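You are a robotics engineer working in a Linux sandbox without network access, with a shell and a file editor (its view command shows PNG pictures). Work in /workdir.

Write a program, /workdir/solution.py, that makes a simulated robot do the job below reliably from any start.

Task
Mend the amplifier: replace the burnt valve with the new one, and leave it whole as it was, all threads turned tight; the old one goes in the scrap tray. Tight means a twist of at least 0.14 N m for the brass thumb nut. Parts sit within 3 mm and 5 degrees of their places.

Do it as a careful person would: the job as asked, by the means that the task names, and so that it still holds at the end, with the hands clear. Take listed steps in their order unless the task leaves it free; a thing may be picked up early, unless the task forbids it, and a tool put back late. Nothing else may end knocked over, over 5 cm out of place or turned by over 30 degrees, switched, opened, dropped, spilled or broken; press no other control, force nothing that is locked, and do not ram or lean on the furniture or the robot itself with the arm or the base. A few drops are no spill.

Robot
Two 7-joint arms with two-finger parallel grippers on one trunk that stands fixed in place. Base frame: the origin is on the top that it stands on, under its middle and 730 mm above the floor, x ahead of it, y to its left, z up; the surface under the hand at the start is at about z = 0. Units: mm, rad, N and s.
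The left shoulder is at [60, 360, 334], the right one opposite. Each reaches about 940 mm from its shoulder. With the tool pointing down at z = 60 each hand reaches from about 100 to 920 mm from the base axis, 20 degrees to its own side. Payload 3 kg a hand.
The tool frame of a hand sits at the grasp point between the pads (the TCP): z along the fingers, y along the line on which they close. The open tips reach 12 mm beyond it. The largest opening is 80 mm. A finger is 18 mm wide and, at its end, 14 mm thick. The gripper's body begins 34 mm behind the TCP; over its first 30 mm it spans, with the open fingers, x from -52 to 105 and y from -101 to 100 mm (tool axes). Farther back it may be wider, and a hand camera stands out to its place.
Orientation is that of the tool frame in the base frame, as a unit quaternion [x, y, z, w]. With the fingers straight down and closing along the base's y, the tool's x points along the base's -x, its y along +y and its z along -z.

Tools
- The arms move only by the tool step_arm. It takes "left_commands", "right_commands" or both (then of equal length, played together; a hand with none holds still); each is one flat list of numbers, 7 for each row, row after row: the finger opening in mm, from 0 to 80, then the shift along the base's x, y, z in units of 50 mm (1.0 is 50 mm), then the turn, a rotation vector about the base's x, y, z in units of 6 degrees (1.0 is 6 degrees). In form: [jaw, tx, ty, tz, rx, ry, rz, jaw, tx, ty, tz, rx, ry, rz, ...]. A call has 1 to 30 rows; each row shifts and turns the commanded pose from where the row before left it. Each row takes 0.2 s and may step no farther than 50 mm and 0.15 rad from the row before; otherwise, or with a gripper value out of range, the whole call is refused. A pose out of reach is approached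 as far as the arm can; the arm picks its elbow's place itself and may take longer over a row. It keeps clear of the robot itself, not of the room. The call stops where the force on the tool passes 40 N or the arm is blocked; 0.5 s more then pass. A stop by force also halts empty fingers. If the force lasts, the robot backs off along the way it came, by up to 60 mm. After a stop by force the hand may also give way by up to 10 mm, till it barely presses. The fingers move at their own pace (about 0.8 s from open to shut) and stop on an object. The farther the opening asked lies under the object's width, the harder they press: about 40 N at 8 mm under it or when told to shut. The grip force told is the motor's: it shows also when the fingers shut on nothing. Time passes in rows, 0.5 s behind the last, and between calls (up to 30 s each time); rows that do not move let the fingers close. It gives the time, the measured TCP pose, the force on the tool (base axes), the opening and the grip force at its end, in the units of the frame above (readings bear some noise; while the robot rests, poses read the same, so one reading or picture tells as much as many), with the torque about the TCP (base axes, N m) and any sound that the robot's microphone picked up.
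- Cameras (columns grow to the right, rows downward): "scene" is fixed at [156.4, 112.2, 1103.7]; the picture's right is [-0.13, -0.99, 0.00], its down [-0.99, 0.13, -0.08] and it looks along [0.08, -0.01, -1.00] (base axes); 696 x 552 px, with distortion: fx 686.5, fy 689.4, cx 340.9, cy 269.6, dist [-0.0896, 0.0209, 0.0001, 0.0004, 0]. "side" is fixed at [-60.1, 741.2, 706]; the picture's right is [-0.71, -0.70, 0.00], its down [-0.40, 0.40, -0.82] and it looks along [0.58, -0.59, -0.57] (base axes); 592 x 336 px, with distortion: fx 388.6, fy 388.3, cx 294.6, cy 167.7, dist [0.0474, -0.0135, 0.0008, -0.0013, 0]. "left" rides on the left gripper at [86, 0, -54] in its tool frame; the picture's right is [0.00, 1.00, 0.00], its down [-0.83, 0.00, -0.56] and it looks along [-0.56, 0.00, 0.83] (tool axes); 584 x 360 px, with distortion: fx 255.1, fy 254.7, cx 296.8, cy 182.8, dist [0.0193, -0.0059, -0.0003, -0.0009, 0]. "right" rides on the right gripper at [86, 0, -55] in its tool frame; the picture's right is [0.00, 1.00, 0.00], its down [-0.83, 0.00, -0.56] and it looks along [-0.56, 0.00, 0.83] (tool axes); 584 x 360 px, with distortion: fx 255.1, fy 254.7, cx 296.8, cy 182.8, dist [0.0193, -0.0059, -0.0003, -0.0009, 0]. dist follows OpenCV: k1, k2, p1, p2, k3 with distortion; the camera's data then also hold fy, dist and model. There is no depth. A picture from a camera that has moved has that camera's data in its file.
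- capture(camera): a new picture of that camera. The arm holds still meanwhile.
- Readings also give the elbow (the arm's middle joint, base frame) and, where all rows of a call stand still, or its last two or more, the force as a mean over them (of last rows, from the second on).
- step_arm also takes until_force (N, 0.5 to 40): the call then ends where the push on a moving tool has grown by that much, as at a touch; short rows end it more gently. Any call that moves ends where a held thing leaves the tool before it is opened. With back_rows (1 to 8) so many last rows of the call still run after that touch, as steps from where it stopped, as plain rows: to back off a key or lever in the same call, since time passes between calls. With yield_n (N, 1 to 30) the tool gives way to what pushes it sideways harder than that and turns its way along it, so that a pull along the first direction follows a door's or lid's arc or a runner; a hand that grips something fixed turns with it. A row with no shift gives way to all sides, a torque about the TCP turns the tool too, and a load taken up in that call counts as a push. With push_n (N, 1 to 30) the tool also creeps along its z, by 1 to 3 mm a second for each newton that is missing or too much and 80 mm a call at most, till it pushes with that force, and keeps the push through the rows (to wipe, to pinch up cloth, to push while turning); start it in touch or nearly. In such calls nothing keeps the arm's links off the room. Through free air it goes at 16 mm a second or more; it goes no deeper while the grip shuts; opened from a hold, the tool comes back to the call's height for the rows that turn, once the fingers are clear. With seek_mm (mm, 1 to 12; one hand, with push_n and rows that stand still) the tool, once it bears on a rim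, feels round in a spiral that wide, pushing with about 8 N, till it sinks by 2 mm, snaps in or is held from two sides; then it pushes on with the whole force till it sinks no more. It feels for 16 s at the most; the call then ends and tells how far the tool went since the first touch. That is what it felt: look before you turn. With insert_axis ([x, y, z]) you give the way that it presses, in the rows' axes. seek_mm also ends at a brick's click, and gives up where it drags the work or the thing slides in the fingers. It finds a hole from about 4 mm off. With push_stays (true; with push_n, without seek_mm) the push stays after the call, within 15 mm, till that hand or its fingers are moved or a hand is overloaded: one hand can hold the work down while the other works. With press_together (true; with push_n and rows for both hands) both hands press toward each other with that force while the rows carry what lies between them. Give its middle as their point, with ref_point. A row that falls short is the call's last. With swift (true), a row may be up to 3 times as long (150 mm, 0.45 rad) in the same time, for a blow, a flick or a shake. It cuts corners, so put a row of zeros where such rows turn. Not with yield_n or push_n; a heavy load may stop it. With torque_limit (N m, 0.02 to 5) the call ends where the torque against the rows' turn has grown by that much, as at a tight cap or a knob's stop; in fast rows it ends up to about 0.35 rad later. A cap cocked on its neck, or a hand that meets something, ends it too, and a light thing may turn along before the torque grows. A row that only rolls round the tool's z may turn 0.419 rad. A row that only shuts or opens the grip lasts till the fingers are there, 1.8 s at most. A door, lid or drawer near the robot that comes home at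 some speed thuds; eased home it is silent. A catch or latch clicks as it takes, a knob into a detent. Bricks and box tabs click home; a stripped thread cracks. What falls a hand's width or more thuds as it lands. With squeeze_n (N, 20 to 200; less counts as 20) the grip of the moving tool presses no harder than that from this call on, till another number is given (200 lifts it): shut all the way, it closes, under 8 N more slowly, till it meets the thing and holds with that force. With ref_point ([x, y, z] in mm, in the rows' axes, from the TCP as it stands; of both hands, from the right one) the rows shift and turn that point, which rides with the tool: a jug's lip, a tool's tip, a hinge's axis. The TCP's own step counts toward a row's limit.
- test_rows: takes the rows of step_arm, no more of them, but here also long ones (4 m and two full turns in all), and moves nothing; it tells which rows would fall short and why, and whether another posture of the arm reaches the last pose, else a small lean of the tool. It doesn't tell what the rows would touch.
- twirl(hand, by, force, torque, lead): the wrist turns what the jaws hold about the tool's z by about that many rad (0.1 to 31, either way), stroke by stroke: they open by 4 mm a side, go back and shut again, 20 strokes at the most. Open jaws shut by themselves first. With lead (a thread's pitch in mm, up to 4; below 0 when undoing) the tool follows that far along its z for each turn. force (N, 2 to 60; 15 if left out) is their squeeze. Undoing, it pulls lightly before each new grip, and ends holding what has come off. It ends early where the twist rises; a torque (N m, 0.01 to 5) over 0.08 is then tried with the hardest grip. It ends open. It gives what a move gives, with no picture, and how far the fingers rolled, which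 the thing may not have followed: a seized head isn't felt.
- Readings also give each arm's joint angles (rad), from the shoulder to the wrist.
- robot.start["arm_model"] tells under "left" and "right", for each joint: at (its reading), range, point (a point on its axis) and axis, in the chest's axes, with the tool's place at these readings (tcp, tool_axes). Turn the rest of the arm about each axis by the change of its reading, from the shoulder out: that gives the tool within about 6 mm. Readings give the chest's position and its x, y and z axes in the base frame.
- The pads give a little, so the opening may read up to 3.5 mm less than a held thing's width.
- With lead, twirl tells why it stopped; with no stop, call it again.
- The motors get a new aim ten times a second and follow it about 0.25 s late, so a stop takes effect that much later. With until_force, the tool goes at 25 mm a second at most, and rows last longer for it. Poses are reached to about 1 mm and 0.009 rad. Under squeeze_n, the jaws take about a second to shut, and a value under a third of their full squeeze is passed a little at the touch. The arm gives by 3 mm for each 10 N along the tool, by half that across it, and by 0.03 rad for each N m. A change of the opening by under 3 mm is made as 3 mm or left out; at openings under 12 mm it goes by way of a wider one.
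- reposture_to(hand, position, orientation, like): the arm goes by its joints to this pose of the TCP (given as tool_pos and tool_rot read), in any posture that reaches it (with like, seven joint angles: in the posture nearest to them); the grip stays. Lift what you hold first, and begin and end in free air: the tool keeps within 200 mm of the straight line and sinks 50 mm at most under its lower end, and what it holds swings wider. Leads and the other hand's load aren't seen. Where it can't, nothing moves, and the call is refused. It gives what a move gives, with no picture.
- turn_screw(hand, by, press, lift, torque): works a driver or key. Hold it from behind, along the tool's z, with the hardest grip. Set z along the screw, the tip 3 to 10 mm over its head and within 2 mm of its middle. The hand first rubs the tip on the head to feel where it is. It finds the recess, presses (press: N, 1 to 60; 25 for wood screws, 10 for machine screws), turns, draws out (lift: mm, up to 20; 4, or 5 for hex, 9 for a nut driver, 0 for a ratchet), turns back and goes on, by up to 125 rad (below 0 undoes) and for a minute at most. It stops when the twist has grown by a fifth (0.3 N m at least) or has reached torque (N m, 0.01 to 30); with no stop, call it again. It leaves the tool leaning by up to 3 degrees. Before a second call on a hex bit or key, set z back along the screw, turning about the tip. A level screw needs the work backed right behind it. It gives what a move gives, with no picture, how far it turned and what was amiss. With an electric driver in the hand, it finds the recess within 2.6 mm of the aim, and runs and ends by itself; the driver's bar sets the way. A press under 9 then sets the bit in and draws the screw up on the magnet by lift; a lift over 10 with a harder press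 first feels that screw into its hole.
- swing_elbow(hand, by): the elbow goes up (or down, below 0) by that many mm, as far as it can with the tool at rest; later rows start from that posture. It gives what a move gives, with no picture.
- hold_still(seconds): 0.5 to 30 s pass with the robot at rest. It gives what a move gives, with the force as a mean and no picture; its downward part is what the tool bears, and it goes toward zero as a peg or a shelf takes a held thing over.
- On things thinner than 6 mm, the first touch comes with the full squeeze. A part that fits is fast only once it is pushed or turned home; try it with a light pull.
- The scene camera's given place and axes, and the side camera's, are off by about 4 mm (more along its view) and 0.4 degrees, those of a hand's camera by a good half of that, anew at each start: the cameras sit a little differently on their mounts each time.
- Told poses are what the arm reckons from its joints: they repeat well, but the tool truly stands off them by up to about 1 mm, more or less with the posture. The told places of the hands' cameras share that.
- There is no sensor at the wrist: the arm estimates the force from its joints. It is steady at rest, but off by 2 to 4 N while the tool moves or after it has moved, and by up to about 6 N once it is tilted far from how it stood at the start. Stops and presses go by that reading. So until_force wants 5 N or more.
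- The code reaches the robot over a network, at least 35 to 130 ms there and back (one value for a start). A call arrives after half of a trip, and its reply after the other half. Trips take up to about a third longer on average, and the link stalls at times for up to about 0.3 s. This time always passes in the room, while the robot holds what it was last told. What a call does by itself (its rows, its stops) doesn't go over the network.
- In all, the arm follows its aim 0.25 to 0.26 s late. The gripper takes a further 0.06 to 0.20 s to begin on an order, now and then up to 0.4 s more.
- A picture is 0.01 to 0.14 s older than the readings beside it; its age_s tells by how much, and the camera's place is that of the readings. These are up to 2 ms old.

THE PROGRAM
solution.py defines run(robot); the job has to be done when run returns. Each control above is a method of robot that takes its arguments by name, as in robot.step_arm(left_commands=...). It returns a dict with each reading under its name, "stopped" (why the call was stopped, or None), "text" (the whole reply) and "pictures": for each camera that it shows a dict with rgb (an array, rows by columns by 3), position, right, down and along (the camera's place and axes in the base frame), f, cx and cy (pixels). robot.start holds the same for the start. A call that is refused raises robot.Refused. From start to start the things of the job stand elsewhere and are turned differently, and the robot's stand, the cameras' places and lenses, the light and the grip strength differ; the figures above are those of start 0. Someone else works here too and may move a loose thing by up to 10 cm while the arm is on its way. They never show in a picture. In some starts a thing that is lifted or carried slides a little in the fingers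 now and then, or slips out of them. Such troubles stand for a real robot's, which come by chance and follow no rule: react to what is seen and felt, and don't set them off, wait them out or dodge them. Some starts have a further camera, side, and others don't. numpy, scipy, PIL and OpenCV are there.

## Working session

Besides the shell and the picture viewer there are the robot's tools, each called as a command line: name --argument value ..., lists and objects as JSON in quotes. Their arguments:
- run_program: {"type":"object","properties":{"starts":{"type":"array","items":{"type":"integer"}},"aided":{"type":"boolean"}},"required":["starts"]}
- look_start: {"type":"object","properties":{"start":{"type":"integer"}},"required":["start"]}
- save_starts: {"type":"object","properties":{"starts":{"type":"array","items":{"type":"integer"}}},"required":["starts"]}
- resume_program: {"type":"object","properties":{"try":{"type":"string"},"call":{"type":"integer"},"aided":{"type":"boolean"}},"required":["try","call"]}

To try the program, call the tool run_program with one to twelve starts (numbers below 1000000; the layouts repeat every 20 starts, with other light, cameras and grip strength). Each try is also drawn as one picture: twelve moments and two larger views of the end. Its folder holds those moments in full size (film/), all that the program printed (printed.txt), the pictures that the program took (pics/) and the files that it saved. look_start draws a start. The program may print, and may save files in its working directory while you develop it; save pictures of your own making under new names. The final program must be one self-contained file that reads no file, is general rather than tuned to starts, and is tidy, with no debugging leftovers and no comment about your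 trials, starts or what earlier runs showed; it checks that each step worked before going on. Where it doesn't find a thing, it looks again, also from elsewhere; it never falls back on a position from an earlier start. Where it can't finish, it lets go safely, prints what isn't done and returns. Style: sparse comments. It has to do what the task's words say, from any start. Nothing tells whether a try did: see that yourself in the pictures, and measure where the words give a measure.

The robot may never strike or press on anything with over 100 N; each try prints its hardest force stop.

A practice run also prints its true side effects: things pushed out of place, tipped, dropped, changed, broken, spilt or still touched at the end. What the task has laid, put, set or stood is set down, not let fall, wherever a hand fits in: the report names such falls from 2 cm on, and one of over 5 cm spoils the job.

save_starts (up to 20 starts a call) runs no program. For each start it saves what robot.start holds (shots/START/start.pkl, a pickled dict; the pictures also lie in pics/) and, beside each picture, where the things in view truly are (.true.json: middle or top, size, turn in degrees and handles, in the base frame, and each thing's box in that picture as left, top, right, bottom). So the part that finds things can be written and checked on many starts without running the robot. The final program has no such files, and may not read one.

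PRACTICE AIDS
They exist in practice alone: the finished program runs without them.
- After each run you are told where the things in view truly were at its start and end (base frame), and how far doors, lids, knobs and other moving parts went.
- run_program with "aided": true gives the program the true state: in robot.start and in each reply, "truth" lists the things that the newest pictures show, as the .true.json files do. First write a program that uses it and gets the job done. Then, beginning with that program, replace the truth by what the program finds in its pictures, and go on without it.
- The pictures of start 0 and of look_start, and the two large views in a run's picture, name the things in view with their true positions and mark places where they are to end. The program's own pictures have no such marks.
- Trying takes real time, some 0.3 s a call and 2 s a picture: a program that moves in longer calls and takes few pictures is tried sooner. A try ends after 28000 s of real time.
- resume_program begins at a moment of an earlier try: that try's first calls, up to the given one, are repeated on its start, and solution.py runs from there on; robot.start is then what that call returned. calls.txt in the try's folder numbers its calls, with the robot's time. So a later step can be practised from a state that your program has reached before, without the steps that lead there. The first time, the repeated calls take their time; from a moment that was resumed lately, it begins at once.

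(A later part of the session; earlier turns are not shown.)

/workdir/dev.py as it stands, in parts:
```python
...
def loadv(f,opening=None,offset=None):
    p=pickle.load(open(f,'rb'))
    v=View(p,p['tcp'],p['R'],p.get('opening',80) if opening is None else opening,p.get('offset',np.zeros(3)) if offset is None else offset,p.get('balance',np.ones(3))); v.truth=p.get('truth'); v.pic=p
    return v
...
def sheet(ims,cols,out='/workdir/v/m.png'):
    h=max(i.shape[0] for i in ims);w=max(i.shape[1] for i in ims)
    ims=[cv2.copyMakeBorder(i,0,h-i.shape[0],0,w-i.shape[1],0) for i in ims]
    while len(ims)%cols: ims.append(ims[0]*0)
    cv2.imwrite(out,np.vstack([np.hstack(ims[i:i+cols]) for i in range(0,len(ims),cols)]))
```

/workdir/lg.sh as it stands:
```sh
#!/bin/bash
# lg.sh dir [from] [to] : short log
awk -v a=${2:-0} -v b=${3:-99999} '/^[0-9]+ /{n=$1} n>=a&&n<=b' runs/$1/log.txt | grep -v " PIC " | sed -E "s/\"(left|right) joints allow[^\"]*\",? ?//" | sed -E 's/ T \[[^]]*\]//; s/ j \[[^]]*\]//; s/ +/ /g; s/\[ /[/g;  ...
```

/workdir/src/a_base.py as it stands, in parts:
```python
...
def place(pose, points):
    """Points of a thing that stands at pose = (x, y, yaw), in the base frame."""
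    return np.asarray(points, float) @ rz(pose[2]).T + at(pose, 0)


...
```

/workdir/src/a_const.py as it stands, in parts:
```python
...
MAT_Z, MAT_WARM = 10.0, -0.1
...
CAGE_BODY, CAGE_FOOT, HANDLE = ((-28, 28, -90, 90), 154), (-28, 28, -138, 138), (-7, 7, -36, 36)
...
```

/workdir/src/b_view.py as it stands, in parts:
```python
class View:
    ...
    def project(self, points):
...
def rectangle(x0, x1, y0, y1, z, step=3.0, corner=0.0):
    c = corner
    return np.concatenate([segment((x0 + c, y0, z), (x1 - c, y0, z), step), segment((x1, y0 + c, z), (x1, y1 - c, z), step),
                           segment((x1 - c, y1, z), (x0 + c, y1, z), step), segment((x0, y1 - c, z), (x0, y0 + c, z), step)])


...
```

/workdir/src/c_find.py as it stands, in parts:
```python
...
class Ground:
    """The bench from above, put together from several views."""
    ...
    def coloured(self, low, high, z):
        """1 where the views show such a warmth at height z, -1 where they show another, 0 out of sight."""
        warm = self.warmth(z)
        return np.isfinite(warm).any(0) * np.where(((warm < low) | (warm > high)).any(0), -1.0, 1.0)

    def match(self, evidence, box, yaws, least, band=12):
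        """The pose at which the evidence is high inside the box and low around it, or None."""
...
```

run_program --starts '[1,140,141,142,143,144,145,146,147,148,149,150]' --aided true

```text
start 1: the program ran to its end; ended at 739 s after 491 calls; force stops 0; side effects: none; picture: runs/054_start1/film.png
truly, at the start (base frame, mm): valve cage middle [352.0, 75.0, 117.0], turned -90.0 degrees; new valve middle [261.0, 184.0, 25.0], turned -173.0 degrees; output valve middle [352.0, 75.0, 93.0], turned -90.0 degrees; rectifier valve middle [352.0, 19.0, 90.0], turned -90.0 degrees; valve shield middle [352.0, 131.0, 98.0], turned -90.0 degrees; brass thumb nut middle [352.0, 199.0, 70.0], turned -90.0 degrees; brass thumb nut middle [352.0, -49.0, 70.0], turned -90.0 degrees; scrap tray top [439.0, -215.0, 14.0], turned -90.0 degrees; leaflet middle [604.0, 75.0, 143.0], turned -90.0 degrees; scrap tray middle [439.0, -215.0, 24.0], turned -90.0 degrees; amplifier chassis middle [385.0, 75.0, 66.0], turned -90.0 degrees; blue job board middle [440.0, 75.0, 13.0], turned -90.0 degrees
truly, at the end (base frame, mm): valve cage middle [353.0, 75.0, 117.0], turned -90.0 degrees; new valve middle [353.0, 131.0, 88.0], turned -89.0 degrees; output valve middle [353.0, 75.0, 93.0], turned -90.0 degrees; rectifier valve middle [353.0, 19.0, 90.0], turned -90.0 degrees; valve shield middle [353.0, 131.0, 98.0], turned -90.0 degrees; brass thumb nut middle [353.0, 199.0, 70.0], turned -67.0 degrees; brass thumb nut middle [353.0, -49.0, 70.0], turned -106.0 degrees; burnt valve middle [438.0, -216.0, 29.0], turned -71.0 degrees; scrap tray top [440.0, -215.0, 14.0], turned -90.0 degrees
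cage belief (20, 15, 8)

start 140: the program ran to its end; ended at 578 s after 373 calls; force stops 0; side effects: none; picture: runs/054_start140/film.png
truly, at the start (base frame, mm): valve cage middle [352.0, 125.0, 117.0], turned -90.0 degrees; new valve middle [389.0, 397.0, 25.0], turned -123.0 degrees; output valve middle [352.0, 125.0, 93.0], turned -90.0 degrees; rectifier valve middle [352.0, 69.0, 90.0], turned -90.0 degrees; valve shield middle [352.0, 181.0, 98.0], turned -90.0 degrees; brass thumb nut middle [352.0, 249.0, 70.0], turned -90.0 degrees; brass thumb nut middle [352.0, 1.0, 70.0], turned -90.0 degrees; scrap tray top [439.0, -165.0, 14.0], turned -90.0 degrees; leaflet middle [604.0, 125.0, 143.0], turned -90.0 degrees; scrap tray middle [439.0, -165.0, 24.0], turned -90.0 degrees; amplifier chassis middle [385.0, 125.0, 66.0], turned -90.0 degrees; blue job board middle [440.0, 125.0, 13.0], turned -90.0 degrees
truly, at the end (base frame, mm): valve cage middle [245.0, -137.0, 67.0], turned -90.0 degrees; new valve middle [353.0, 180.0, 88.0], turned -90.0 degrees; output valve middle [353.0, 125.0, 93.0], turned -90.0 degrees; rectifier valve middle [353.0, 69.0, 90.0], turned -90.0 degrees; valve shield middle [353.0, 181.0, 98.0], turned -90.0 degrees; brass thumb nut middle [383.0, 256.0, 67.0], turned 136.0 degrees; brass thumb nut middle [385.0, -10.0, 67.0], turned -5.0 degrees; burnt valve middle [433.0, -173.0, 29.0], turned -160.0 degrees; scrap tray top [439.0, -165.0, 14.0], turned -90.0 degrees
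cage belief (60, 0, 0)
! 313 ['put_on_cage', 'close_in_on_cage'] the cage wasn't found
! 321 ['put_on_cage', 'close_in_on_cage'] the cage wasn't found
! 329 ['put_on_cage', 'close_in_on_cage'] the cage wasn't found
! 337 ['put_on_cage', 'close_in_on_cage'] the cage wasn't found
! 345 ['put_on_cage', 'close_in_on_cage'] the cage wasn't found
! 353 ['put_on_cage', 'close_in_on_cage'] the cage wasn't found
! 361 ['put_on_cage', 'close_in_on_cage'] the cage wasn't found
! 369 ['put_on_cage', 'close_in_on_cage'] the cage has moved
Stopped because the cage has moved. Not done: put on the cage; screw on the right nut; screw on the left nut

start 141: the program ran to its end; ended at 643 s after 413 calls; force stops 0; side effects: none; picture: runs/054_start141/film.png
truly, at the start (base frame, mm): valve cage middle [352.0, 75.0, 117.0], turned -90.0 degrees; new valve middle [261.0, 184.0, 25.0], turned -173.0 degrees; output valve middle [352.0, 75.0, 93.0], turned -90.0 degrees; rectifier valve middle [352.0, 19.0, 90.0], turned -90.0 degrees; valve shield middle [352.0, 131.0, 98.0], turned -90.0 degrees; brass thumb nut middle [352.0, 199.0, 70.0], turned -90.0 degrees; brass thumb nut middle [352.0, -49.0, 70.0], turned -90.0 degrees; scrap tray top [439.0, -215.0, 14.0], turned -90.0 degrees; scrap tray middle [439.0, -215.0, 24.0], turned -90.0 degrees; leaflet middle [604.0, 75.0, 143.0], turned -90.0 degrees
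truly, at the end (base frame, mm): valve cage middle [244.0, -166.0, 67.0], turned -90.0 degrees; new valve middle [353.0, 130.0, 88.0], turned -89.0 degrees; output valve middle [353.0, 75.0, 93.0], turned -90.0 degrees; rectifier valve middle [353.0, 19.0, 90.0], turned -90.0 degrees; valve shield middle [465.0, -108.0, 30.0], turned -34.0 degrees; brass thumb nut middle [382.0, 206.0, 67.0], turned -16.0 degrees; brass thumb nut middle [384.0, -61.0, 67.0], turned 75.0 degrees; burnt valve middle [430.0, -219.0, 28.0], turned -151.0 degrees; scrap tray top [440.0, -215.0, 14.0], turned -90.0 degrees
! 121 ['take_off_nut', 'lay_nut_down'] a part slipped out of the hand
! 138 ['take_off_cage', 'set_cage_down'] a part slipped out of the hand
! 168 ['take_off_shield', 'set_shield_down'] a part slipped out of the hand
! 297 ['put_on_shield', 'take_shield'] the shield wasn't found
! 314 ['put_on_shield', 'stand_shield_up'] a way to take the shield wasn't found
! 330 ['put_on_shield', 'stand_shield_up'] a way to take the shield wasn't found
! 346 ['put_on_shield', 'stand_shield_up'] a way to take the shield wasn't found
! 362 ['put_on_shield', 'stand_shield_up'] a way to take the shield wasn't found
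! 378 ['put_on_shield', 'stand_shield_up'] a way to take the shield wasn't found
! 395 ['put_on_shield', 'stand_shield_up'] a way to take the shield wasn't found
! 411 ['put_on_shield', 'stand_shield_up'] a way to take the shield wasn't found
Stopped because a way to take the shield wasn't found. Not done: put on the shield; put on the cage; screw on the right nut; screw on the left nut

start 142: the program ran to its end; ended at 567 s after 367 calls; force stops 1, the hardest at 44 N; side effects: none; picture: runs/054_start142/film.png
truly, at the start (base frame, mm): valve cage middle [352.0, 75.0, 117.0], turned -90.0 degrees; new valve middle [353.0, 257.0, 25.0], turned -56.0 degrees; output valve middle [352.0, 75.0, 93.0], turned -90.0 degrees; rectifier valve middle [352.0, 19.0, 90.0], turned -90.0 degrees; valve shield middle [352.0, 131.0, 98.0], turned -90.0 degrees; brass thumb nut middle [352.0, 199.0, 70.0], turned -90.0 degrees; brass thumb nut middle [352.0, -49.0, 70.0], turned -90.0 degrees; scrap tray top [439.0, -215.0, 14.0], turned -90.0 degrees; leaflet middle [604.0, 75.0, 143.0], turned -90.0 degrees; scrap tray middle [439.0, -215.0, 24.0], turned -90.0 degrees; amplifier chassis middle [385.0, 75.0, 66.0], turned -90.0 degrees
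truly, at the end (base frame, mm): valve cage middle [242.0, -164.0, 67.0], turned -90.0 degrees; new valve middle [354.0, 130.0, 88.0], turned -89.0 degrees; output valve middle [353.0, 75.0, 93.0], turned -90.0 degrees; rectifier valve middle [353.0, 19.0, 90.0], turned -90.0 degrees; valve shield middle [353.0, 131.0, 98.0], turned -90.0 degrees; brass thumb nut middle [384.0, 207.0, 67.0], turned 101.0 degrees; brass thumb nut middle [381.0, -58.0, 67.0], turned 17.0 degrees; burnt valve middle [429.0, -212.0, 28.0], turned -160.0 degrees; scrap tray top [439.0, -215.0, 14.0], turned -90.0 degrees
cage belief (60, 0, 0)
! 307 ['put_on_cage', 'close_in_on_cage'] the cage wasn't found
! 315 ['put_on_cage', 'close_in_on_cage'] the cage wasn't found
! 323 ['put_on_cage', 'close_in_on_cage'] the cage wasn't found
! 331 ['put_on_cage', 'close_in_on_cage'] the cage wasn't found
! 339 ['put_on_cage', 'close_in_on_cage'] the cage wasn't found
! 347 ['put_on_cage', 'close_in_on_cage'] the cage wasn't found
! 355 ['put_on_cage', 'close_in_on_cage'] the cage wasn't found
! 363 ['put_on_cage', 'close_in_on_cage'] the cage wasn't found
Stopped because the cage wasn't found. Not done: put on the cage; screw on the right nut; screw on the left nut

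start 143: the program ran to its end; ended at 752 s after 499 calls; force stops 0; side effects: none; picture: runs/054_start143/film.png
truly, at the start (base frame, mm): valve cage middle [352.0, 25.0, 117.0], turned -90.0 degrees; new valve middle [391.0, 294.0, 25.0], turned 89.0 degrees; output valve middle [352.0, 25.0, 93.0], turned -90.0 degrees; rectifier valve middle [352.0, -31.0, 90.0], turned -90.0 degrees; valve shield middle [352.0, 81.0, 98.0], turned -90.0 degrees; brass thumb nut middle [352.0, 149.0, 70.0], turned -90.0 degrees; brass thumb nut middle [352.0, -99.0, 70.0], turned -90.0 degrees; scrap tray top [439.0, -265.0, 14.0], turned -90.0 degrees; leaflet middle [604.0, 25.0, 143.0], turned -90.0 degrees; scrap tray middle [439.0, -265.0, 24.0], turned -90.0 degrees
truly, at the end (base frame, mm): valve cage middle [352.0, 26.0, 117.0], turned -90.0 degrees; new valve middle [353.0, 81.0, 88.0], turned -89.0 degrees; output valve middle [353.0, 25.0, 93.0], turned -90.0 degrees; rectifier valve middle [353.0, -31.0, 90.0], turned -90.0 degrees; valve shield middle [353.0, 81.0, 98.0], turned -90.0 degrees; brass thumb nut middle [353.0, 149.0, 70.0], turned 134.0 degrees; brass thumb nut middle [353.0, -99.0, 70.0], turned -89.0 degrees; burnt valve middle [434.0, -272.0, 28.0], turned -155.0 degrees; scrap tray top [440.0, -265.0, 14.0], turned -90.0 degrees
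cage belief (0, 80, 0)
! 303 ['put_on_cage', 'close_in_on_cage'] the cage has moved
! 334 ['put_on_nut', 'close_in_on_nut'] something was in the way of the fingers

start 144: the program ran to its end; ended at 769 s after 494 calls; force stops 0; side effects: none; picture: runs/054_start144/film.png
truly, at the start (base frame, mm): valve cage middle [352.0, 75.0, 117.0], turned -90.0 degrees; new valve middle [268.0, 166.0, 25.0], turned -68.0 degrees; brass thumb nut middle [352.0, -49.0, 70.0], turned -90.0 degrees; scrap tray top [439.0, -215.0, 14.0], turned -90.0 degrees; leaflet middle [604.0, 75.0, 143.0], turned -90.0 degrees; amplifier chassis middle [385.0, 75.0, 66.0], turned -90.0 degrees; scrap tray middle [439.0, -215.0, 24.0], turned -90.0 degrees; blue job board middle [440.0, 75.0, 13.0], turned -90.0 degrees
truly, at the end (base frame, mm): valve cage middle [353.0, 75.0, 117.0], turned -90.0 degrees; output valve middle [353.0, 75.0, 93.0], turned -90.0 degrees; rectifier valve middle [353.0, 19.0, 90.0], turned -90.0 degrees; valve shield middle [353.0, 131.0, 98.0], turned -90.0 degrees; brass thumb nut middle [353.0, -49.0, 70.0], turned -122.0 degrees; burnt valve middle [428.0, -209.0, 28.0], turned -159.0 degrees; scrap tray top [439.0, -215.0, 14.0], turned -90.0 degrees
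cage belief (60, 0, 0)
! 308 ['put_on_cage', 'close_in_on_cage'] the cage has moved

start 145: the program ran to its end; ended at 765 s after 492 calls; force stops 0; side effects: none; picture: runs/054_start145/film.png
truly, at the start (base frame, mm): valve cage middle [352.0, 75.0, 117.0], turned -90.0 degrees; new valve middle [255.0, 154.0, 25.0], turned 155.0 degrees; output valve middle [352.0, 75.0, 93.0], turned -90.0 degrees; rectifier valve middle [352.0, 19.0, 90.0], turned -90.0 degrees; valve shield middle [352.0, 131.0, 98.0], turned -90.0 degrees; brass thumb nut middle [352.0, 199.0, 70.0], turned -90.0 degrees; brass thumb nut middle [352.0, -49.0, 70.0], turned -90.0 degrees; scrap tray top [439.0, -215.0, 14.0], turned -90.0 degrees; scrap tray middle [439.0, -215.0, 24.0], turned -90.0 degrees; leaflet middle [604.0, 75.0, 143.0], turned -90.0 degrees
truly, at the end (base frame, mm): valve cage middle [353.0, 75.0, 117.0], turned -90.0 degrees; new valve middle [353.0, 131.0, 88.0], turned -90.0 degrees; output valve middle [353.0, 75.0, 93.0], turned -90.0 degrees; rectifier valve middle [353.0, 19.0, 90.0], turned -90.0 degrees; valve shield middle [353.0, 131.0, 98.0], turned -90.0 degrees; brass thumb nut middle [353.0, 199.0, 70.0], turned 52.0 degrees; brass thumb nut middle [353.0, -49.0, 70.0], turned -13.0 degrees; burnt valve middle [442.0, -217.0, 29.0], turned -72.0 degrees; scrap tray top [440.0, -215.0, 14.0], turned -90.0 degrees
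cage belief (20, 15, 8)

start 146: the program ran to its end; ended at 576 s after 376 calls; force stops 0; side effects: none; picture: runs/054_start146/film.png
truly, at the start (base frame, mm): valve cage middle [352.0, 25.0, 117.0], turned -90.0 degrees; new valve middle [262.0, 155.0, 25.0], turned 53.0 degrees; output valve middle [352.0, 25.0, 93.0], turned -90.0 degrees; rectifier valve middle [352.0, -31.0, 90.0], turned -90.0 degrees; valve shield middle [352.0, 81.0, 98.0], turned -90.0 degrees; brass thumb nut middle [352.0, 149.0, 70.0], turned -90.0 degrees; brass thumb nut middle [352.0, -99.0, 70.0], turned -90.0 degrees; scrap tray top [439.0, -265.0, 14.0], turned -90.0 degrees; scrap tray middle [439.0, -265.0, 24.0], turned -90.0 degrees; leaflet middle [604.0, 25.0, 143.0], turned -90.0 degrees; amplifier chassis middle [385.0, 25.0, 66.0], turned -90.0 degrees; blue job board middle [440.0, 25.0, 13.0], turned -90.0 degrees
truly, at the end (base frame, mm): valve cage middle [244.0, -164.0, 67.0], turned -90.0 degrees; new valve middle [353.0, 81.0, 87.0], turned -90.0 degrees; output valve middle [353.0, 25.0, 93.0], turned -90.0 degrees; rectifier valve middle [353.0, -31.0, 90.0], turned -90.0 degrees; valve shield middle [353.0, 81.0, 98.0], turned -91.0 degrees; brass thumb nut middle [384.0, 153.0, 67.0], turned -46.0 degrees; brass thumb nut middle [382.0, -111.0, 67.0], turned -36.0 degrees; burnt valve middle [432.0, -267.0, 28.0], turned -163.0 degrees; scrap tray top [439.0, -265.0, 14.0], turned -90.0 degrees
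cage belief (50, -60, -15)
! 316 ['put_on_cage', 'close_in_on_cage'] the cage wasn't found
! 324 ['put_on_cage', 'close_in_on_cage'] the cage wasn't found
! 332 ['put_on_cage', 'close_in_on_cage'] the cage wasn't found
! 340 ['put_on_cage', 'close_in_on_cage'] the cage wasn't found
! 348 ['put_on_cage', 'close_in_on_cage'] the cage wasn't found
! 356 ['put_on_cage', 'close_in_on_cage'] the cage wasn't found
! 364 ['put_on_cage', 'close_in_on_cage'] the cage wasn't found
! 372 ['put_on_cage', 'close_in_on_cage'] the cage wasn't found
Stopped because the cage wasn't found. Not done: put on the cage; screw on the right nut; screw on the left nut

start 147: the program ran to its end; ended at 710 s after 493 calls; force stops 0; side effects: none; picture: runs/054_start147/film.png
truly, at the start (base frame, mm): valve cage middle [352.0, 75.0, 117.0], turned -90.0 degrees; new valve middle [386.0, 324.0, 25.0], turned -87.0 degrees; output valve middle [352.0, 75.0, 93.0], turned -90.0 degrees; rectifier valve middle [352.0, 19.0, 90.0], turned -90.0 degrees; valve shield middle [352.0, 131.0, 98.0], turned -90.0 degrees; brass thumb nut middle [352.0, 199.0, 70.0], turned -90.0 degrees; brass thumb nut middle [352.0, -49.0, 70.0], turned -90.0 degrees; scrap tray top [439.0, -215.0, 14.0], turned -90.0 degrees; leaflet middle [604.0, 75.0, 143.0], turned -90.0 degrees; scrap tray middle [439.0, -215.0, 24.0], turned -90.0 degrees; amplifier chassis middle [385.0, 75.0, 66.0], turned -90.0 degrees; blue job board middle [440.0, 75.0, 13.0], turned -90.0 degrees
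truly, at the end (base frame, mm): valve cage middle [353.0, 76.0, 117.0], turned -90.0 degrees; new valve middle [353.0, 131.0, 87.0], turned -89.0 degrees; output valve middle [353.0, 75.0, 93.0], turned -90.0 degrees; rectifier valve middle [353.0, 19.0, 90.0], turned -90.0 degrees; valve shield middle [353.0, 131.0, 98.0], turned -90.0 degrees; brass thumb nut middle [353.0, 199.0, 70.0], turned 116.0 degrees; brass thumb nut middle [353.0, -49.0, 70.0], turned 81.0 degrees; burnt valve middle [436.0, -215.0, 28.0], turned -156.0 degrees; scrap tray top [440.0, -215.0, 14.0], turned -90.0 degrees
cage belief (-15, -20, -6)

start 148: the program ran to its end; ended at 522 s after 356 calls; force stops 3, the hardest at 40 N; side effects: none; picture: runs/054_start148/film.png
truly, at the start (base frame, mm): valve cage middle [352.0, 25.0, 117.0], turned -90.0 degrees; new valve middle [358.0, 267.0, 25.0], turned -133.0 degrees; output valve middle [352.0, 25.0, 93.0], turned -90.0 degrees; rectifier valve middle [353.0, -31.0, 90.0], turned -90.0 degrees; valve shield middle [352.0, 81.0, 98.0], turned -90.0 degrees; brass thumb nut middle [352.0, 149.0, 70.0], turned -90.0 degrees; brass thumb nut middle [353.0, -99.0, 70.0], turned -90.0 degrees; scrap tray top [440.0, -265.0, 14.0], turned -90.0 degrees; leaflet middle [604.0, 25.0, 143.0], turned -90.0 degrees; amplifier chassis middle [385.0, 25.0, 66.0], turned -90.0 degrees; blue job board middle [440.0, 25.0, 13.0], turned -90.0 degrees; scrap tray middle [440.0, -265.0, 24.0], turned -90.0 degrees
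truly, at the end (base frame, mm): valve cage middle [244.0, -165.0, 67.0], turned -90.0 degrees; new valve middle [354.0, 81.0, 88.0], turned -90.0 degrees; output valve middle [353.0, 25.0, 93.0], turned -90.0 degrees; rectifier valve middle [353.0, -31.0, 90.0], turned -90.0 degrees; valve shield middle [323.0, -165.0, 48.0], turned -91.0 degrees; brass thumb nut middle [384.0, 153.0, 67.0], turned -145.0 degrees; brass thumb nut middle [382.0, -109.0, 67.0], turned 147.0 degrees; burnt valve middle [433.0, -268.0, 28.0], turned -158.0 degrees; scrap tray top [440.0, -265.0, 14.0], turned -90.0 degrees
! 302 ['put_on_shield', 'take_shield'] the shield wasn't found
! 318 ['put_on_shield', 'take_shield'] the right arm was stopped
! 334 ['put_on_shield', 'take_shield'] the right arm was stopped
! 350 ['put_on_shield', 'take_shield'] the right arm was stopped
Stopped because the right arm was stopped. Not done: put on the shield; put on the cage; screw on the right nut; screw on the left nut

start 149: the program ran to its end; ended at 780 s after 518 calls; force stops 0; side effects: none; picture: runs/054_start149/film.png
truly, at the start (base frame, mm): valve cage middle [352.0, 125.0, 117.0], turned -90.0 degrees; new valve middle [338.0, 370.0, 25.0], turned 54.0 degrees; output valve middle [352.0, 125.0, 93.0], turned -90.0 degrees; rectifier valve middle [352.0, 69.0, 90.0], turned -90.0 degrees; valve shield middle [352.0, 181.0, 98.0], turned -90.0 degrees; brass thumb nut middle [352.0, 249.0, 70.0], turned -90.0 degrees; brass thumb nut middle [352.0, 1.0, 70.0], turned -90.0 degrees; scrap tray top [439.0, -165.0, 14.0], turned -90.0 degrees; leaflet middle [604.0, 125.0, 143.0], turned -90.0 degrees; scrap tray middle [439.0, -165.0, 24.0], turned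 -90.0 degrees
truly, at the end (base frame, mm): valve cage middle [353.0, 126.0, 117.0], turned -90.0 degrees; new valve middle [353.0, 181.0, 87.0], turned -90.0 degrees; output valve middle [353.0, 125.0, 93.0], turned -90.0 degrees; rectifier valve middle [353.0, 69.0, 90.0], turned -90.0 degrees; valve shield middle [353.0, 181.0, 98.0], turned -90.0 degrees; brass thumb nut middle [353.0, 249.0, 70.0], turned 85.0 degrees; brass thumb nut middle [353.0, 1.0, 70.0], turned -166.0 degrees; burnt valve middle [437.0, -174.0, 28.0], turned -158.0 degrees; scrap tray top [440.0, -165.0, 14.0], turned -90.0 degrees
cage belief (0, 80, 0)
! 289 ['put_on_cage', 'close_in_on_cage'] the cage has moved
! 406 ['put_on_nut', 'start_nut'] the nut wasn't found
! 426 ['put_on_nut', 'start_nut'] the nut wasn't found

start 150: the program ran to its end; ended at 577 s after 380 calls; force stops 0; side effects: none; picture: runs/054_start150/film.png
truly, at the start (base frame, mm): valve cage middle [352.0, 75.0, 117.0], turned -90.0 degrees; new valve middle [373.0, 374.0, 25.0], turned -60.0 degrees; output valve middle [352.0, 75.0, 93.0], turned -90.0 degrees; rectifier valve middle [352.0, 19.0, 90.0], turned -90.0 degrees; valve shield middle [352.0, 131.0, 98.0], turned -90.0 degrees; brass thumb nut middle [352.0, 199.0, 70.0], turned -90.0 degrees; brass thumb nut middle [352.0, -49.0, 70.0], turned -90.0 degrees; scrap tray top [439.0, -215.0, 14.0], turned -90.0 degrees; leaflet middle [604.0, 75.0, 143.0], turned -90.0 degrees; scrap tray middle [439.0, -215.0, 24.0], turned -90.0 degrees; amplifier chassis middle [385.0, 75.0, 66.0], turned -90.0 degrees
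truly, at the end (base frame, mm): valve cage middle [245.0, -167.0, 67.0], turned -90.0 degrees; new valve middle [353.0, 131.0, 88.0], turned -89.0 degrees; output valve middle [353.0, 75.0, 93.0], turned -90.0 degrees; rectifier valve middle [353.0, 19.0, 90.0], turned -90.0 degrees; valve shield middle [353.0, 131.0, 98.0], turned -90.0 degrees; brass thumb nut middle [382.0, 205.0, 67.0], turned -54.0 degrees; brass thumb nut middle [380.0, -57.0, 67.0], turned -31.0 degrees; burnt valve middle [433.0, -217.0, 28.0], turned -155.0 degrees; scrap tray top [439.0, -215.0, 14.0], turned -90.0 degrees
cage belief (30, 30, 25)
! 320 ['put_on_cage', 'close_in_on_cage'] the cage wasn't found
! 328 ['put_on_cage', 'close_in_on_cage'] the cage wasn't found
! 336 ['put_on_cage', 'close_in_on_cage'] the cage wasn't found
! 344 ['put_on_cage', 'close_in_on_cage'] the cage wasn't found
! 352 ['put_on_cage', 'close_in_on_cage'] the cage wasn't found
! 360 ['put_on_cage', 'close_in_on_cage'] the cage wasn't found
! 368 ['put_on_cage', 'close_in_on_cage'] the cage wasn't found
! 376 ['put_on_cage', 'close_in_on_cage'] the cage wasn't found
Stopped because the cage wasn't found. Not done: put on the cage; screw on the right nut; screw on the left nut
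```

```bash
cd /workdir && cat dev.py; W=220 ./lg.sh 054_start142 296 316; ls runs/054_start142/*close_in_on_cage*
```

```text
import glob,pickle,sys,os
import numpy as np
np.set_printoptions(precision=2,suppress=True,linewidth=200)
for f in sorted(glob.glob('/workdir/src/[a-z]_*.py')): exec(compile(open(f).read(),f,'exec'))
def loadv(f,opening=None,offset=None):
    p=pickle.load(open(f,'rb'))
    v=View(p,p['tcp'],p['R'],p.get('opening',80) if opening is None else opening,p.get('offset',np.zeros(3)) if offset is None else offset,p.get('balance',np.ones(3))); v.truth=p.get('truth'); v.pic=p
    return v
def tr(v,name): return [t for t in v.truth if t['name']==name and 'centre' in t]
def draw(v,pts,sc=4,half=None,img=None,col=(0,255,0),label=None):
    uv=v.project(np.asarray(pts,float).reshape(-1,3)); c=(uv.min(0)+uv.max(0))/2
    half=half or int((uv.max(0)-uv.min(0)).max()/2+10)
    hx,hy=(half,half) if np.isscalar(half) else half
    M=np.array([[sc,0,sc*(hx-c[0])],[0,sc,sc*(hy-c[1])]],float)
    src=v.rgb[...,::-1] if img is None else img
    im=cv2.warpAffine(np.clip(src,0,255).astype(np.uint8),M,(int(2*hx*sc),int(2*hy*sc)),flags=cv2.INTER_CUBIC)
    if im.ndim==2: im=cv2.cvtColor(im,cv2.COLOR_GRAY2BGR)
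    for u in uv@M[:,:2].T+M[:,2]: cv2.circle(im,(int(round(u[0])),int(round(u[1]))),1,col,-1)
    if label: cv2.putText(im,label,(3,12),0,.42,(0,255,255),1)
    return im
def sheet(ims,cols,out='/workdir/v/m.png'):
    h=max(i.shape[0] for i in ims);w=max(i.shape[1] for i in ims)
    ims=[cv2.copyMakeBorder(i,0,h-i.shape[0],0,w-i.shape[1],0) for i in ims]
    while len(ims)%cols: ims.append(ims[0]*0)
    cv2.imwrite(out,np.vstack([np.hstack(ims[i:i+cols]) for i in range(0,len(ims),cols)]))
296 441.2 r attempt/put_on_shield/press_home {'push_n': 10} at [351.8 132.3 121.9] F [-5.3 -3.4 10.3] op 39.4 26.0 
297 442.8 r attempt/put_on_shield/open at [351.8 132.2 121.8] F [0.1 -0.2 1.1] op 56.4 0.0 
298 443.8 r attempt/put_on_shield at [352.2 131.7 167.7] F [2.5 -0.8 -1.6] op 56.4 0.1 
STATE 8 call 298
299 445.0 r unwind/travel/fly at [352.4 131.6 262.1] F [0. -0.7 -0.7] op 56.4 0.1 
300 448.2 r unwind/travel/fly at [480.7 -360.4 397.7] F [-0.1 -1.8 0.5] op 80.1 0.1 
301 450.6 r use/park/fly at [382.2 -519.7 438.7] F [0. -0.4 0.3] op 80.1 0.0 
302 453.9 l look_down/travel/fly at [432.5 74.8 337.1] F [-0.2 1.1 -2.8] op 79.7 0.1 
 TRUTH [('valve shield', [353.0, 131.0, 98.0], -90.0, 0)]
 = fit_chassis [353.1 72.33 0.09] <- ['[352.45 75.64 0.]']
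304 457.2 l close_in_on_cage/travel/fly at [304. -128.7 271.6] F [0.3 0.2 -1.] op 59.8 0.1 
 = find_cage None <- ['[304. -166. 0.08]']
306 461.7 l look_down/travel/fly at [357.1 -136. 345.] F [0.6 0. -0.3] op 79.7 0.1 
 = find_cage None <- ['[304. -166. 0.08]']
!!! TROUBLE ("the cage wasn't found",) ['attempt', 'put_on_cage', 'close_in_on_cage', 'need']
308 463.6 l attempt/recover/open at [356.7 -136.8 345.4] F [0.4 1.1 0.1] op 79.7 0.0 
309 464.6 l attempt/recover at [356.4 -136.5 405.8] F [1.2 1.7 0.3] op 79.7 0.1 
310 467.2 l look_down/travel/fly at [434.1 72.2 336.8] F [-0.3 1.6 -0.5] op 79.7 0.1 
 = fit_chassis [353. 72.5 0.03] <- ['[353.1 72.33 0.09]']
312 471.3 l close_in_on_cage/travel/fly at [304.5 -129.4 270.6] F [-1.2 0.7 -2.7] op 59.8 0.1 
 = find_cage None <- ['[304. -166. 0.08]']
314 475.3 l look_down/travel/fly at [356.6 -166.5 344.5] F [0.2 1.3 -0.5] op 79.7 0.1 
 = find_cage None <- ['[304. -166. 0.08]']
!!! TROUBLE ("the cage wasn't found",) ['attempt', 'put_on_cage', 'close_in_on_cage', 'need']
316 477.1 l attempt/recover/open at [356.6 -166.4 344.3] F [0.2 2.4 -0.4] op 79.7 0.1 
runs/054_start142/p0305_l_close_in_on_cage.pkl
runs/054_start142/p0313_l_close_in_on_cage.pkl
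runs/054_start142/p0321_l_close_in_on_cage.pkl
runs/054_start142/p0329_l_close_in_on_cage.pkl
runs/054_start142/p0337_l_close_in_on_cage.pkl
runs/054_start142/p0345_l_close_in_on_cage.pkl
runs/054_start142/p0353_l_close_in_on_cage.pkl
runs/054_start142/p0361_l_close_in_on_cage.pkl
```

```bash
cd /workdir && cat > /tmp/a.py <<'E'
from dev import *
ims=[]
for f in ['054_start142/p0307','054_start142/p0315','054_start146/p0316','054_start150/p0320','054_start140/p0313','054_start140/p0369']:
    fn=glob.glob('runs/'+f+'*')[0]; v=loadv(fn)
    g=Ground([v]); pose=g.match(g.coloured(MAT_WARM,0.15,104),CAGE_BODY[0],range(-90,90,4),0.2)
    print(fn,pose,v.eye)
    im=np.clip(v.rgb[...,::-1],0,255).astype(np.uint8).copy()
    if pose is not None:
        for u in v.project(place(pose,rectangle(*CAGE_BODY[0],104)[:,0])): cv2.circle(im,(int(u[0]),int(u[1])),1,(0,255,0),-1)
    ims.append(im)
sheet(ims,2)
E
python /tmp/a.py 2>&1 || PYTHONPATH=. python /tmp/a.py
```

```text
runs/054_start142/p0307_l_look_down.pkl [ 274. -384.   -2.] [ 322.12 -124.95  442.51]
runs/054_start142/p0315_l_look_down.pkl [ 274. -394.   -2.] [ 321.29 -166.67  441.96]
runs/054_start146/p0316_l_look_down.pkl [ 246. -166.   -2.] [ 319.79 -183.6   432.92]
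runs/054_start150/p0320_l_look_down.pkl [ 272. -374.   -2.] [320.5  -94.5  444.96]
runs/054_start140/p0313_l_look_down.pkl [ 248. -138.    2.] [ 322.   -100.87  440.68]
runs/054_start140/p0369_l_look_down.pkl [ 246. -140.   -2.] [ 321.8  -141.36  441.29]
```

View /workdir/v/m.png

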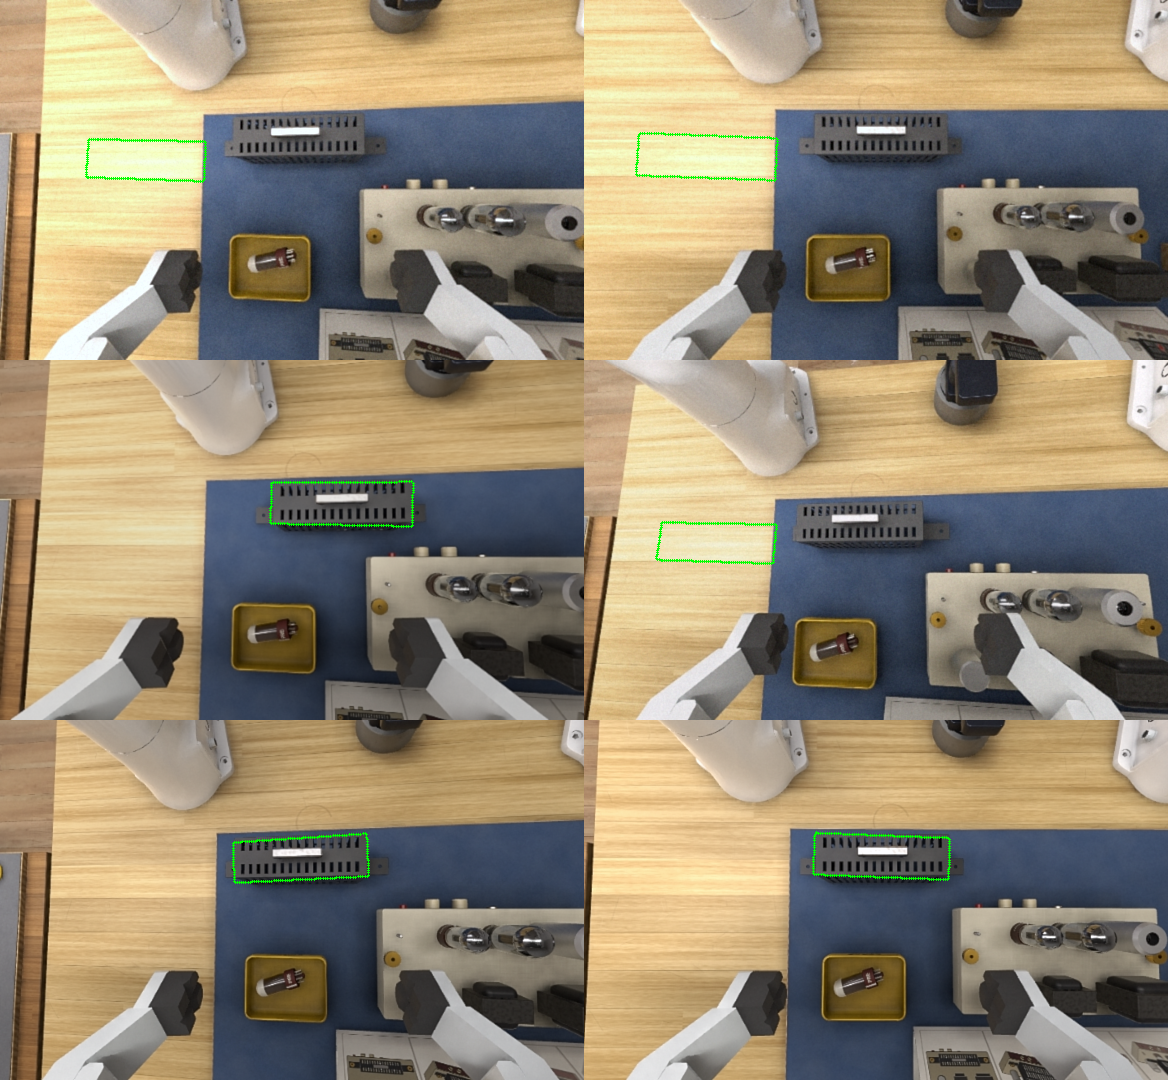

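```bash
cd /workdir && echo 142; grep -n "stopped in" runs/054_start142/log.txt | grep -v "as much as was asked\|torque grew" | cut -c1-420; echo 148; W=230 ./lg.sh 054_start148 298 322; echo 149; W=200 ./lg.sh 054_start149 398 408; echo 143; W=220 ./lg.sh 054_start143 326 345
```

```text
142
365:275 406.8 l fit_new_valve/plug_valve_in/press_home  {'push_n': 24.0} at [354.9 129.3 113.6] F [-2.6  1.5  2.9] T [ 0.16 -0.17 -0.01] op 26.9 43.1 j [-0.59 -0.06  1.29  2.79  0.15  0.39  1.28] ['heard: snap', 'stopped in row 3 (left hand): the force on the tool passed its limit at 44 N (the readings are from after the ']
148
298 453.1 r take_shield/travel/fly at [400.6 -162.7 266.4] F [-1.4 0.2 -0.6] op 61.8 0.0 
299 454.1 r take_shield/travel/fly at [400.4 -162.7 196.9] F [-0.6 1. 0.] op 61.8 0.1 
 = find_shield [401.21 -158.49 86.] <- ['[400. -162. 86.]']
301 455.1 r take_shield/travel/fly at [400.5 -162.4 126.2] F [-2.1 -0.1 0.9] op 61.8 0.0 
 TRUTH [('valve shield', [362.0, -163.0, 48.0], -92.0, 0)]
 = find_shield None <- ['[400. -162. 86.]']
!!! TROUBLE ("the shield wasn't found",) ['attempt', 'put_on_shield', 'take_shield', 'need']
303 456.2 r attempt/recover/open at [400.3 -162.5 126.1] F [-2.2 -0.2 0.8] op 69.8 0.0 
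304 457.2 r attempt/recover at [399.9 -162. 186.5] F [0. -0.1 -0.2] op 69.8 0.1 
305 459.7 r look_down/travel/fly at [400.7 -162.9 265.6] F [-0.8 0.1 -0.4] op 69.8 0.1 
306 462.9 r look_down/travel/fly at [463.3 -184.9 294.5] F [0. -2.7 0.3] op 79.8 0.0 
 TRUTH [('valve shield', [323.0, -165.0, 48.0], -91.0, 0)]
308 464.2 r look_down/travel/fly at [463.1 -80.2 298.] F [-1.3 -0.5 0.6] op 79.8 0.1 
 = find_shield [323.26 -165.75 86.] <- ['[400. -162. 86.]']
 = find_shield [323.12 -165.9 86.] <- ['[400. -162. 86.]']
310 466.2 r look_down/travel/fly at [434.4 23.7 337.4] F [-1.1 -2.2 -0.5] op 79.8 0.0 
 = fit_chassis [353.82 23.78 -0.01] <- ['[353.93 24.39 -0.12]']
312 469.5 r take_shield/travel/fly at [322.9 -165.9 264.9] F [0.2 0.5 -0.3] op 61.8 0.0 
313 470.4 r take_shield/travel/fly at [323.4 -166.2 196.2] F [-1.7 0.2 1.] op 61.8 0.0 
 = find_shield [323.92 -162.65 86.] <- ['[323.26 -165.75 86.]']
315 471.6 r take_shield/travel/fly at [322.7 -165. 126.1] F [0. -0.9 1.7] op 61.8 0.0 
 = find_shield [323.58 -162.5 86.] <- ['[323.26 -165.75 86.]']
317 472.5 r put_on_shield/take_shield/fly at [322.7 -165.4 105.9] F [-1.7 -2. 0.9] op 61.8 0.0 
318 473.9 r put_on_shield/take_shield/approach {'until_force': 9} at [322.3 -165.8 89.5] F [-0.4 -1. 1.3] op 61.8 0.1 ['stop 4 : the force on the tool passed its limit at 40 N (the readings are from after the']
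!!! TROUBLE ('the right arm was stopped',) ['attempt', 'put_on_shield', 'take_shield', 'approach']
319 475.1 r attempt/recover/open at [323.6 -165.4 90.4] F [1.6 -2.5 3.9] op 69.5 0.0 
320 476.1 r attempt/recover at [322. -165.4 149.2] F [-0.6 0.1 -0.3] op 69.8 0.0 
321 478.7 r look_down/travel/fly at [322.2 -165.9 266.2] F [-0.8 -0.4 -0.1] op 69.8 0.1 
322 481.9 r look_down/travel/fly at [361.7 -217.9 298.6] F [-0.1 -0.3 0.8] op 79.8 0.2 
149
 = find_nut [383.55 256.56 74.] <- ['[383.99 255.43 74.]']
399 617.0 r put_on_nut/close_in_on_nut/fly at [383. 256.4 95.9] F [-0.7 0.5 2.5] op 28.1 0.1 
 = find_nut [383.28 256.55 74.] <- ['[383.55 256.56 74.]']
401 618.0 r put_on_nut/close_in_on_nut/fly at [383.1 256.2 93.9] F [-1.7 -0.2 3.6] op 28.1 0.0 
402 619.3 r put_on_nut/close_in_on_nut/approach {'until_force': 9} at [383. 256.8 77.6] F [-1.2 -2.1 5.8] op 28.1 0.7 
403 620.5 r put_on_nut/take/grip {'squeeze_n': 25} at [382.6 257. 77.6] F [-1.8 -0.6 5.9] op 20.7 25.2 
404 621.8 r attempt/put_on_nut/start_nut at [382.9 256.7 101.9] F [-2.4 0.3 3.1] op 20.7 25.0 
405 622.6 r put_on_nut/start_nut/fly at [354.6 247.7 102.3] F [-1. -0.5 2.6] op 20.7 24.9 
 TRUTH [('brass thumb nutL', [354.0, 249.0, 91.0], 125.0, 0)]
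 = find_nut None <- ['[354.6 247.7 98.7]']
!!! TROUBLE ("the nut wasn't found",) ['attempt', 'put_on_nut', 'start_nut', 'need']
407 623.6 r attempt/recover/lay_nut_down at [354.3 248. 102.1] F [-0.8 -0.3 3.6] op 20.7 24.7 
408 624.6 r attempt/recover/lay_nut_down at [383.3 255.4 101.7] F [-0.7 0. 1.7] op 20.7 25.1 
143
326 492.1 l look_at_end/travel/fly at [351.9 -98.6 266.3] F [-1.5 1.3 0.2] op 31.9 0.1 
327 492.9 l look_at_end/travel/fly at [350.9 -99.5 230.4] F [-0.8 -1.6 1.5] op 31.9 0.0 
 TRUTH [('valve cage', [352.0, 26.0, 117.0], -90.0, 0)]
 = fit_chassis [353.73 26.57 -0.09] <- ['[351.39 24.79 -0.05]']
 = find_nut None <- ['[353.24 -96.85 80.]']
 = find_nut [380.12 -108.14 74.] <- ['[381.5 -109. 74.]']
329 494.3 l put_on_nut/close_in_on_nut/fly at [380.2 -108. 119.5] F [-1.2 0.4 0.6] op 27.9 0.1 
 = find_nut [380.17 -109.23 74.] <- ['[380.12 -108.14 74.]']
331 495.3 l put_on_nut/close_in_on_nut/fly at [380.6 -109.5 96.4] F [-1.2 -1.2 0.3] op 27.9 0.1 
 = find_nut [380.16 -109.21 74.] <- ['[380.17 -109.23 74.]']
333 496.4 l put_on_nut/close_in_on_nut/fly at [380.6 -109.4 93.8] F [-1.6 -2.5 0.3] op 27.9 0.1 
334 497.9 l put_on_nut/close_in_on_nut/approach {'until_force': 9} at [380.5 -109.2 82.1] F [-0.8 1.7 -0.2] op 27.9 0.1 ['stop 3 : the force on the tool changed by as much as was asked; the commanded pose now li']
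!!! TROUBLE ('something was in the way of the fingers',) ['attempt', 'put_on_nut', 'close_in_on_nut', 'approach', 'check']
335 498.9 l attempt/recover/open at [380.5 -109.2 82.1] F [-1.1 1.6 -0.6] op 35.6 0.1 
336 499.9 l attempt/recover at [380.1 -108.9 142.4] F [-0.3 -0.3 -0.9] op 36.0 0.1 
337 501.1 l look_at_end/travel/fly at [379.7 -108.9 266.5] F [-1.4 -1.7 -0.1] op 36.0 0.0 
338 502.5 l look_at_end/travel/fly at [351.2 -99.2 265.3] F [-0.1 -0.1 -0.3] op 31.9 0.1 
339 503.3 l look_at_end/travel/fly at [351. -99.2 229.6] F [-2.8 0.3 -1.3] op 31.9 0.1 
 = fit_chassis [353.81 26.63 -0.13] <- ['[351.39 24.79 -0.05]']
 = find_nut None <- ['[353.24 -96.8 80.]']
 = find_nut [379.97 -108.04 74.] <- ['[381.5 -109. 74.]']
341 504.7 l put_on_nut/close_in_on_nut/fly at [379.5 -108. 118.9] F [-1.3 0.4 0.9] op 27.9 0.1 
 = find_nut [380.33 -108.92 74.] <- ['[379.97 -108.04 74.]']
343 505.7 l put_on_nut/close_in_on_nut/fly at [380.5 -109. 96.] F [-1.2 -1.2 1.3] op 27.9 0.2 
 = find_nut [380.08 -109.1 74.] <- ['[380.33 -108.92 74.]']
345 506.6 l put_on_nut/close_in_on_nut/fly at [380.7 -108.4 93.2] F [-1.9 -1.5 0.8] op 27.9 0.1 
```

```bash
cd /workdir && W=230 ./lg.sh 054_start141 160 180;  W=230 ./lg.sh 054_start141 294 316; cat plan.py
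```

```text
 TRUTH [('valve cage', [244.0, -166.0, 67.0], -90.0, 0)]
 = fit_chassis [353.04 74. 0.03] <- ['[350.39 75.08 0.11]']
161 248.8 r reach_into_socket/travel/fly at [353.4 128.7 266.1] F [1.3 0.6 1.1] op 56.0 0.0 
162 250.1 r reach_into_socket/travel/fly at [352.9 129.5 158.9] F [0.9 0.7 0.4] op 56.0 0.0 
163 252.9 r take_off_shield/reach_into_socket/approach {'until_force': 9} at [353.1 130. 120.7] F [2. -0.2 -0.3] op 56.0 0.1 
164 254.8 r take_off_shield/take/grip {'squeeze_n': 30} at [352.7 130. 120.8] F [1.7 -0.6 0.4] op 39.3 27.3 
165 256.1 r attempt/take_off_shield at [353. 129.5 136.1] F [0.8 0.4 0.2] op 39.3 26.4 ['heard: pop']
166 257.7 r attempt/take_off_shield/set_shield_down at [352.3 129.7 234.5] F [1.4 1.4 -0.6] op 39.3 26.6 
167 260.1 r set_shield_down/travel/fly at [398.1 -110.1 234.8] F [1. -0.2 0.] op 39.7 0.1 
168 260.7 r set_shield_down/travel/fly at [398.3 -110.2 227.3] F [1.2 -0.1 -0.5] op 19.9 0.2 ['heard: thud', 'stop 1 : the held thing left the tool; the commanded pose is now the measured one']
!!! TROUBLE ('a part slipped out of the hand',) ['attempt', 'take_off_shield', 'set_shield_down', 'travel', 'fly']
169 261.7 r attempt/recover/open at [398.4 -110.1 227.4] F [1. 0.3 0.3] op 31.9 0.1 
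170 262.8 r attempt/recover at [397.8 -110.4 287.9] F [0.1 0.8 1.] op 31.9 0.1 
171 266.0 r look_down/travel/fly at [433.1 74.6 337.] F [1.3 0.1 0.1] op 80.0 0.1 
 TRUTH [('valve shield', [465.0, -108.0, 30.0], -34.0, 90)]
 = fit_chassis [352.95 74.16 0.08] <- ['[353.04 74. 0.03]']
173 269.3 r reach_into_socket/travel/fly at [353.3 130.5 266.8] F [-0.1 1. 0.7] op 55.7 0.0 
174 270.6 r reach_into_socket/travel/fly at [352.2 131. 157.9] F [0. 0.3 -0.1] op 55.7 0.1 
175 272.6 r take_off_shield/reach_into_socket/approach {'until_force': 9} at [352. 129.8 121.9] F [0.7 2.1 2.3] op 55.7 0.0 
176 275.2 r take_off_shield/take/grip {'squeeze_n': 30} at [352.5 129.7 121.7] F [0.6 1.4 1.2] op 26.6 25.9 
177 277.2 r attempt/take_off_shield/open at [351.7 130.4 122.1] F [0.5 1.9 0.7] op 55.7 0.0 
STATE 5 call 177
178 278.6 r look_down/travel/fly at [352. 129.9 265.4] F [0.4 -2.1 0.1] op 55.7 0.0 
179 281.8 r look_down/travel/fly at [433.1 74.2 338.2] F [2.4 1. -0.1] op 79.6 0.0 
 = fit_chassis [352.72 73.78 0.08] <- ['[352.95 74.16 0.08]']
 TRUTH [('new valve', [353.0, 130.0, 88.0], -89.0, 1)]
 = fit_chassis [353.29 74.1 -0.12] <- ['[349.91 75.33 0.06]']
295 464.5 r take_shield/travel/fly at [397.5 -109.8 266.] F [1. 1.5 0.7] op 61.8 0.1 
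296 465.5 r take_shield/travel/fly at [397.9 -109.7 195.8] F [1.4 2.1 2.8] op 61.8 0.0 
 = find_shield None <- ['[398. -110. 86.]']
!!! TROUBLE ("the shield wasn't found",) ['attempt', 'put_on_shield', 'take_shield', 'need']
298 466.6 r attempt/recover/open at [397.8 -109.8 196.] F [1.5 2.2 2.6] op 69.7 0.0 
299 467.6 r attempt/recover at [397. -109.6 256.4] F [1.5 0.1 -0.9] op 69.7 0.1 
300 470.3 r look_down/travel/fly at [397.2 -109.9 265.7] F [1.5 -0.4 -0.9] op 69.7 0.2 
301 473.6 r look_down/travel/fly at [460.8 -131.9 294.2] F [1.3 1.2 -0.5] op 79.6 0.0 
303 474.9 r look_down/travel/fly at [460.9 -27.7 298.6] F [2.7 1.4 -0.3] op 79.6 0.0 
 = find_shield [362.25 -1.86 86.] <- ['[398. -110. 86.]']
 = find_shield [469.43 -231.91 86.] <- ['[398. -110. 86.]']
 = find_can [463.5 -108. 147.88 0.] <- []
305 478.7 r look_down/travel/fly at [497.7 -158.1 266.6] F [1. 0.2 -1.7] op 79.6 0.1 
306 479.5 r look_down/travel/fly at [496.7 -158.7 258.] F [1.5 0.5 -0.1] op 79.6 0.0 
308 480.4 r look_down/travel/fly at [497.1 -158.5 266.7] F [2.7 2. 1.4] op 79.6 0.0 
309 482.6 r look_down/travel/fly at [497.4 -58.5 266.3] F [1.2 1. 3.2] op 79.6 0.0 
310 483.4 r look_down/travel/fly at [497.6 -58.3 258.1] F [0.8 1.4 1.3] op 79.6 0.0 
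 = find_shield None <- ['[463.5 -108. 86.]']
 = find_shield None <- ['[463.5 -108. 86.]']
 = find_can [464. -108. 146. 0.] <- []
312 487.1 r unwind/travel/fly at [497.2 -57.6 266.2] F [-0.6 0.7 1.4] op 79.6 0.0 
313 489.3 r unwind/travel/fly at [479.7 -360.5 399.7] F [-0.8 1.4 0.3] op 79.6 0.2 
314 491.1 r plan_carry/park/fly at [379.3 -520.7 439.6] F [1.9 0.1 0.4] op 79.6 0.1 
 = plan_carry None <- []
 = plan_carry None <- []
!!! TROUBLE ("a way to take the shield wasn't found",) ['attempt', 'put_on_shield', 'stand_shield_up', 'need']
315 493.1 r attempt/recover/open at [379.4 -519.8 439.5] F [1.9 0.3 0.6] op 79.6 0.2 
316 494.1 r attempt/recover at [379.2 -519.6 500.] F [1.4 1.3 1.4] op 79.6 0.2 
from dev import *
import time,collections
class R:
    start=pickle.load(open('/workdir/shots/0/start.pkl','rb'))
def job_of(run):
    job=Job(R)
    d,arms,g,side,parked,n=pickle.load(open(f'/workdir/runs/{run}/state06.pkl','rb'))
    job.__dict__.update(d); job.ground=Ground.__new__(Ground); job.ground.__dict__.update(g)
    job.set_aside={'cage':[(job.cage, CAGE_BODY[0], 104), (job.cage, HANDLE, 125), (job.cage, CAGE_FOOT, 13)],'shield':[(job.shield, SHIELD, 86)]}
    job.wall=job.ground.far_edge(); job.leaflet=job.ground.leaflet(job.amp)
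    return job
if __name__=='__main__':
  for run in ('037_start6','037_start1','037_start18'):
    job=job_of(run); t=time.time(); sp=job.good_spots(); print(run,len(sp),time.time()-t)
    for yaw in (0,-30,30,-60): print(yaw,[(int(s[0]),int(s[1]-job.amp[1])) for s in sp if s[2]==yaw])
```

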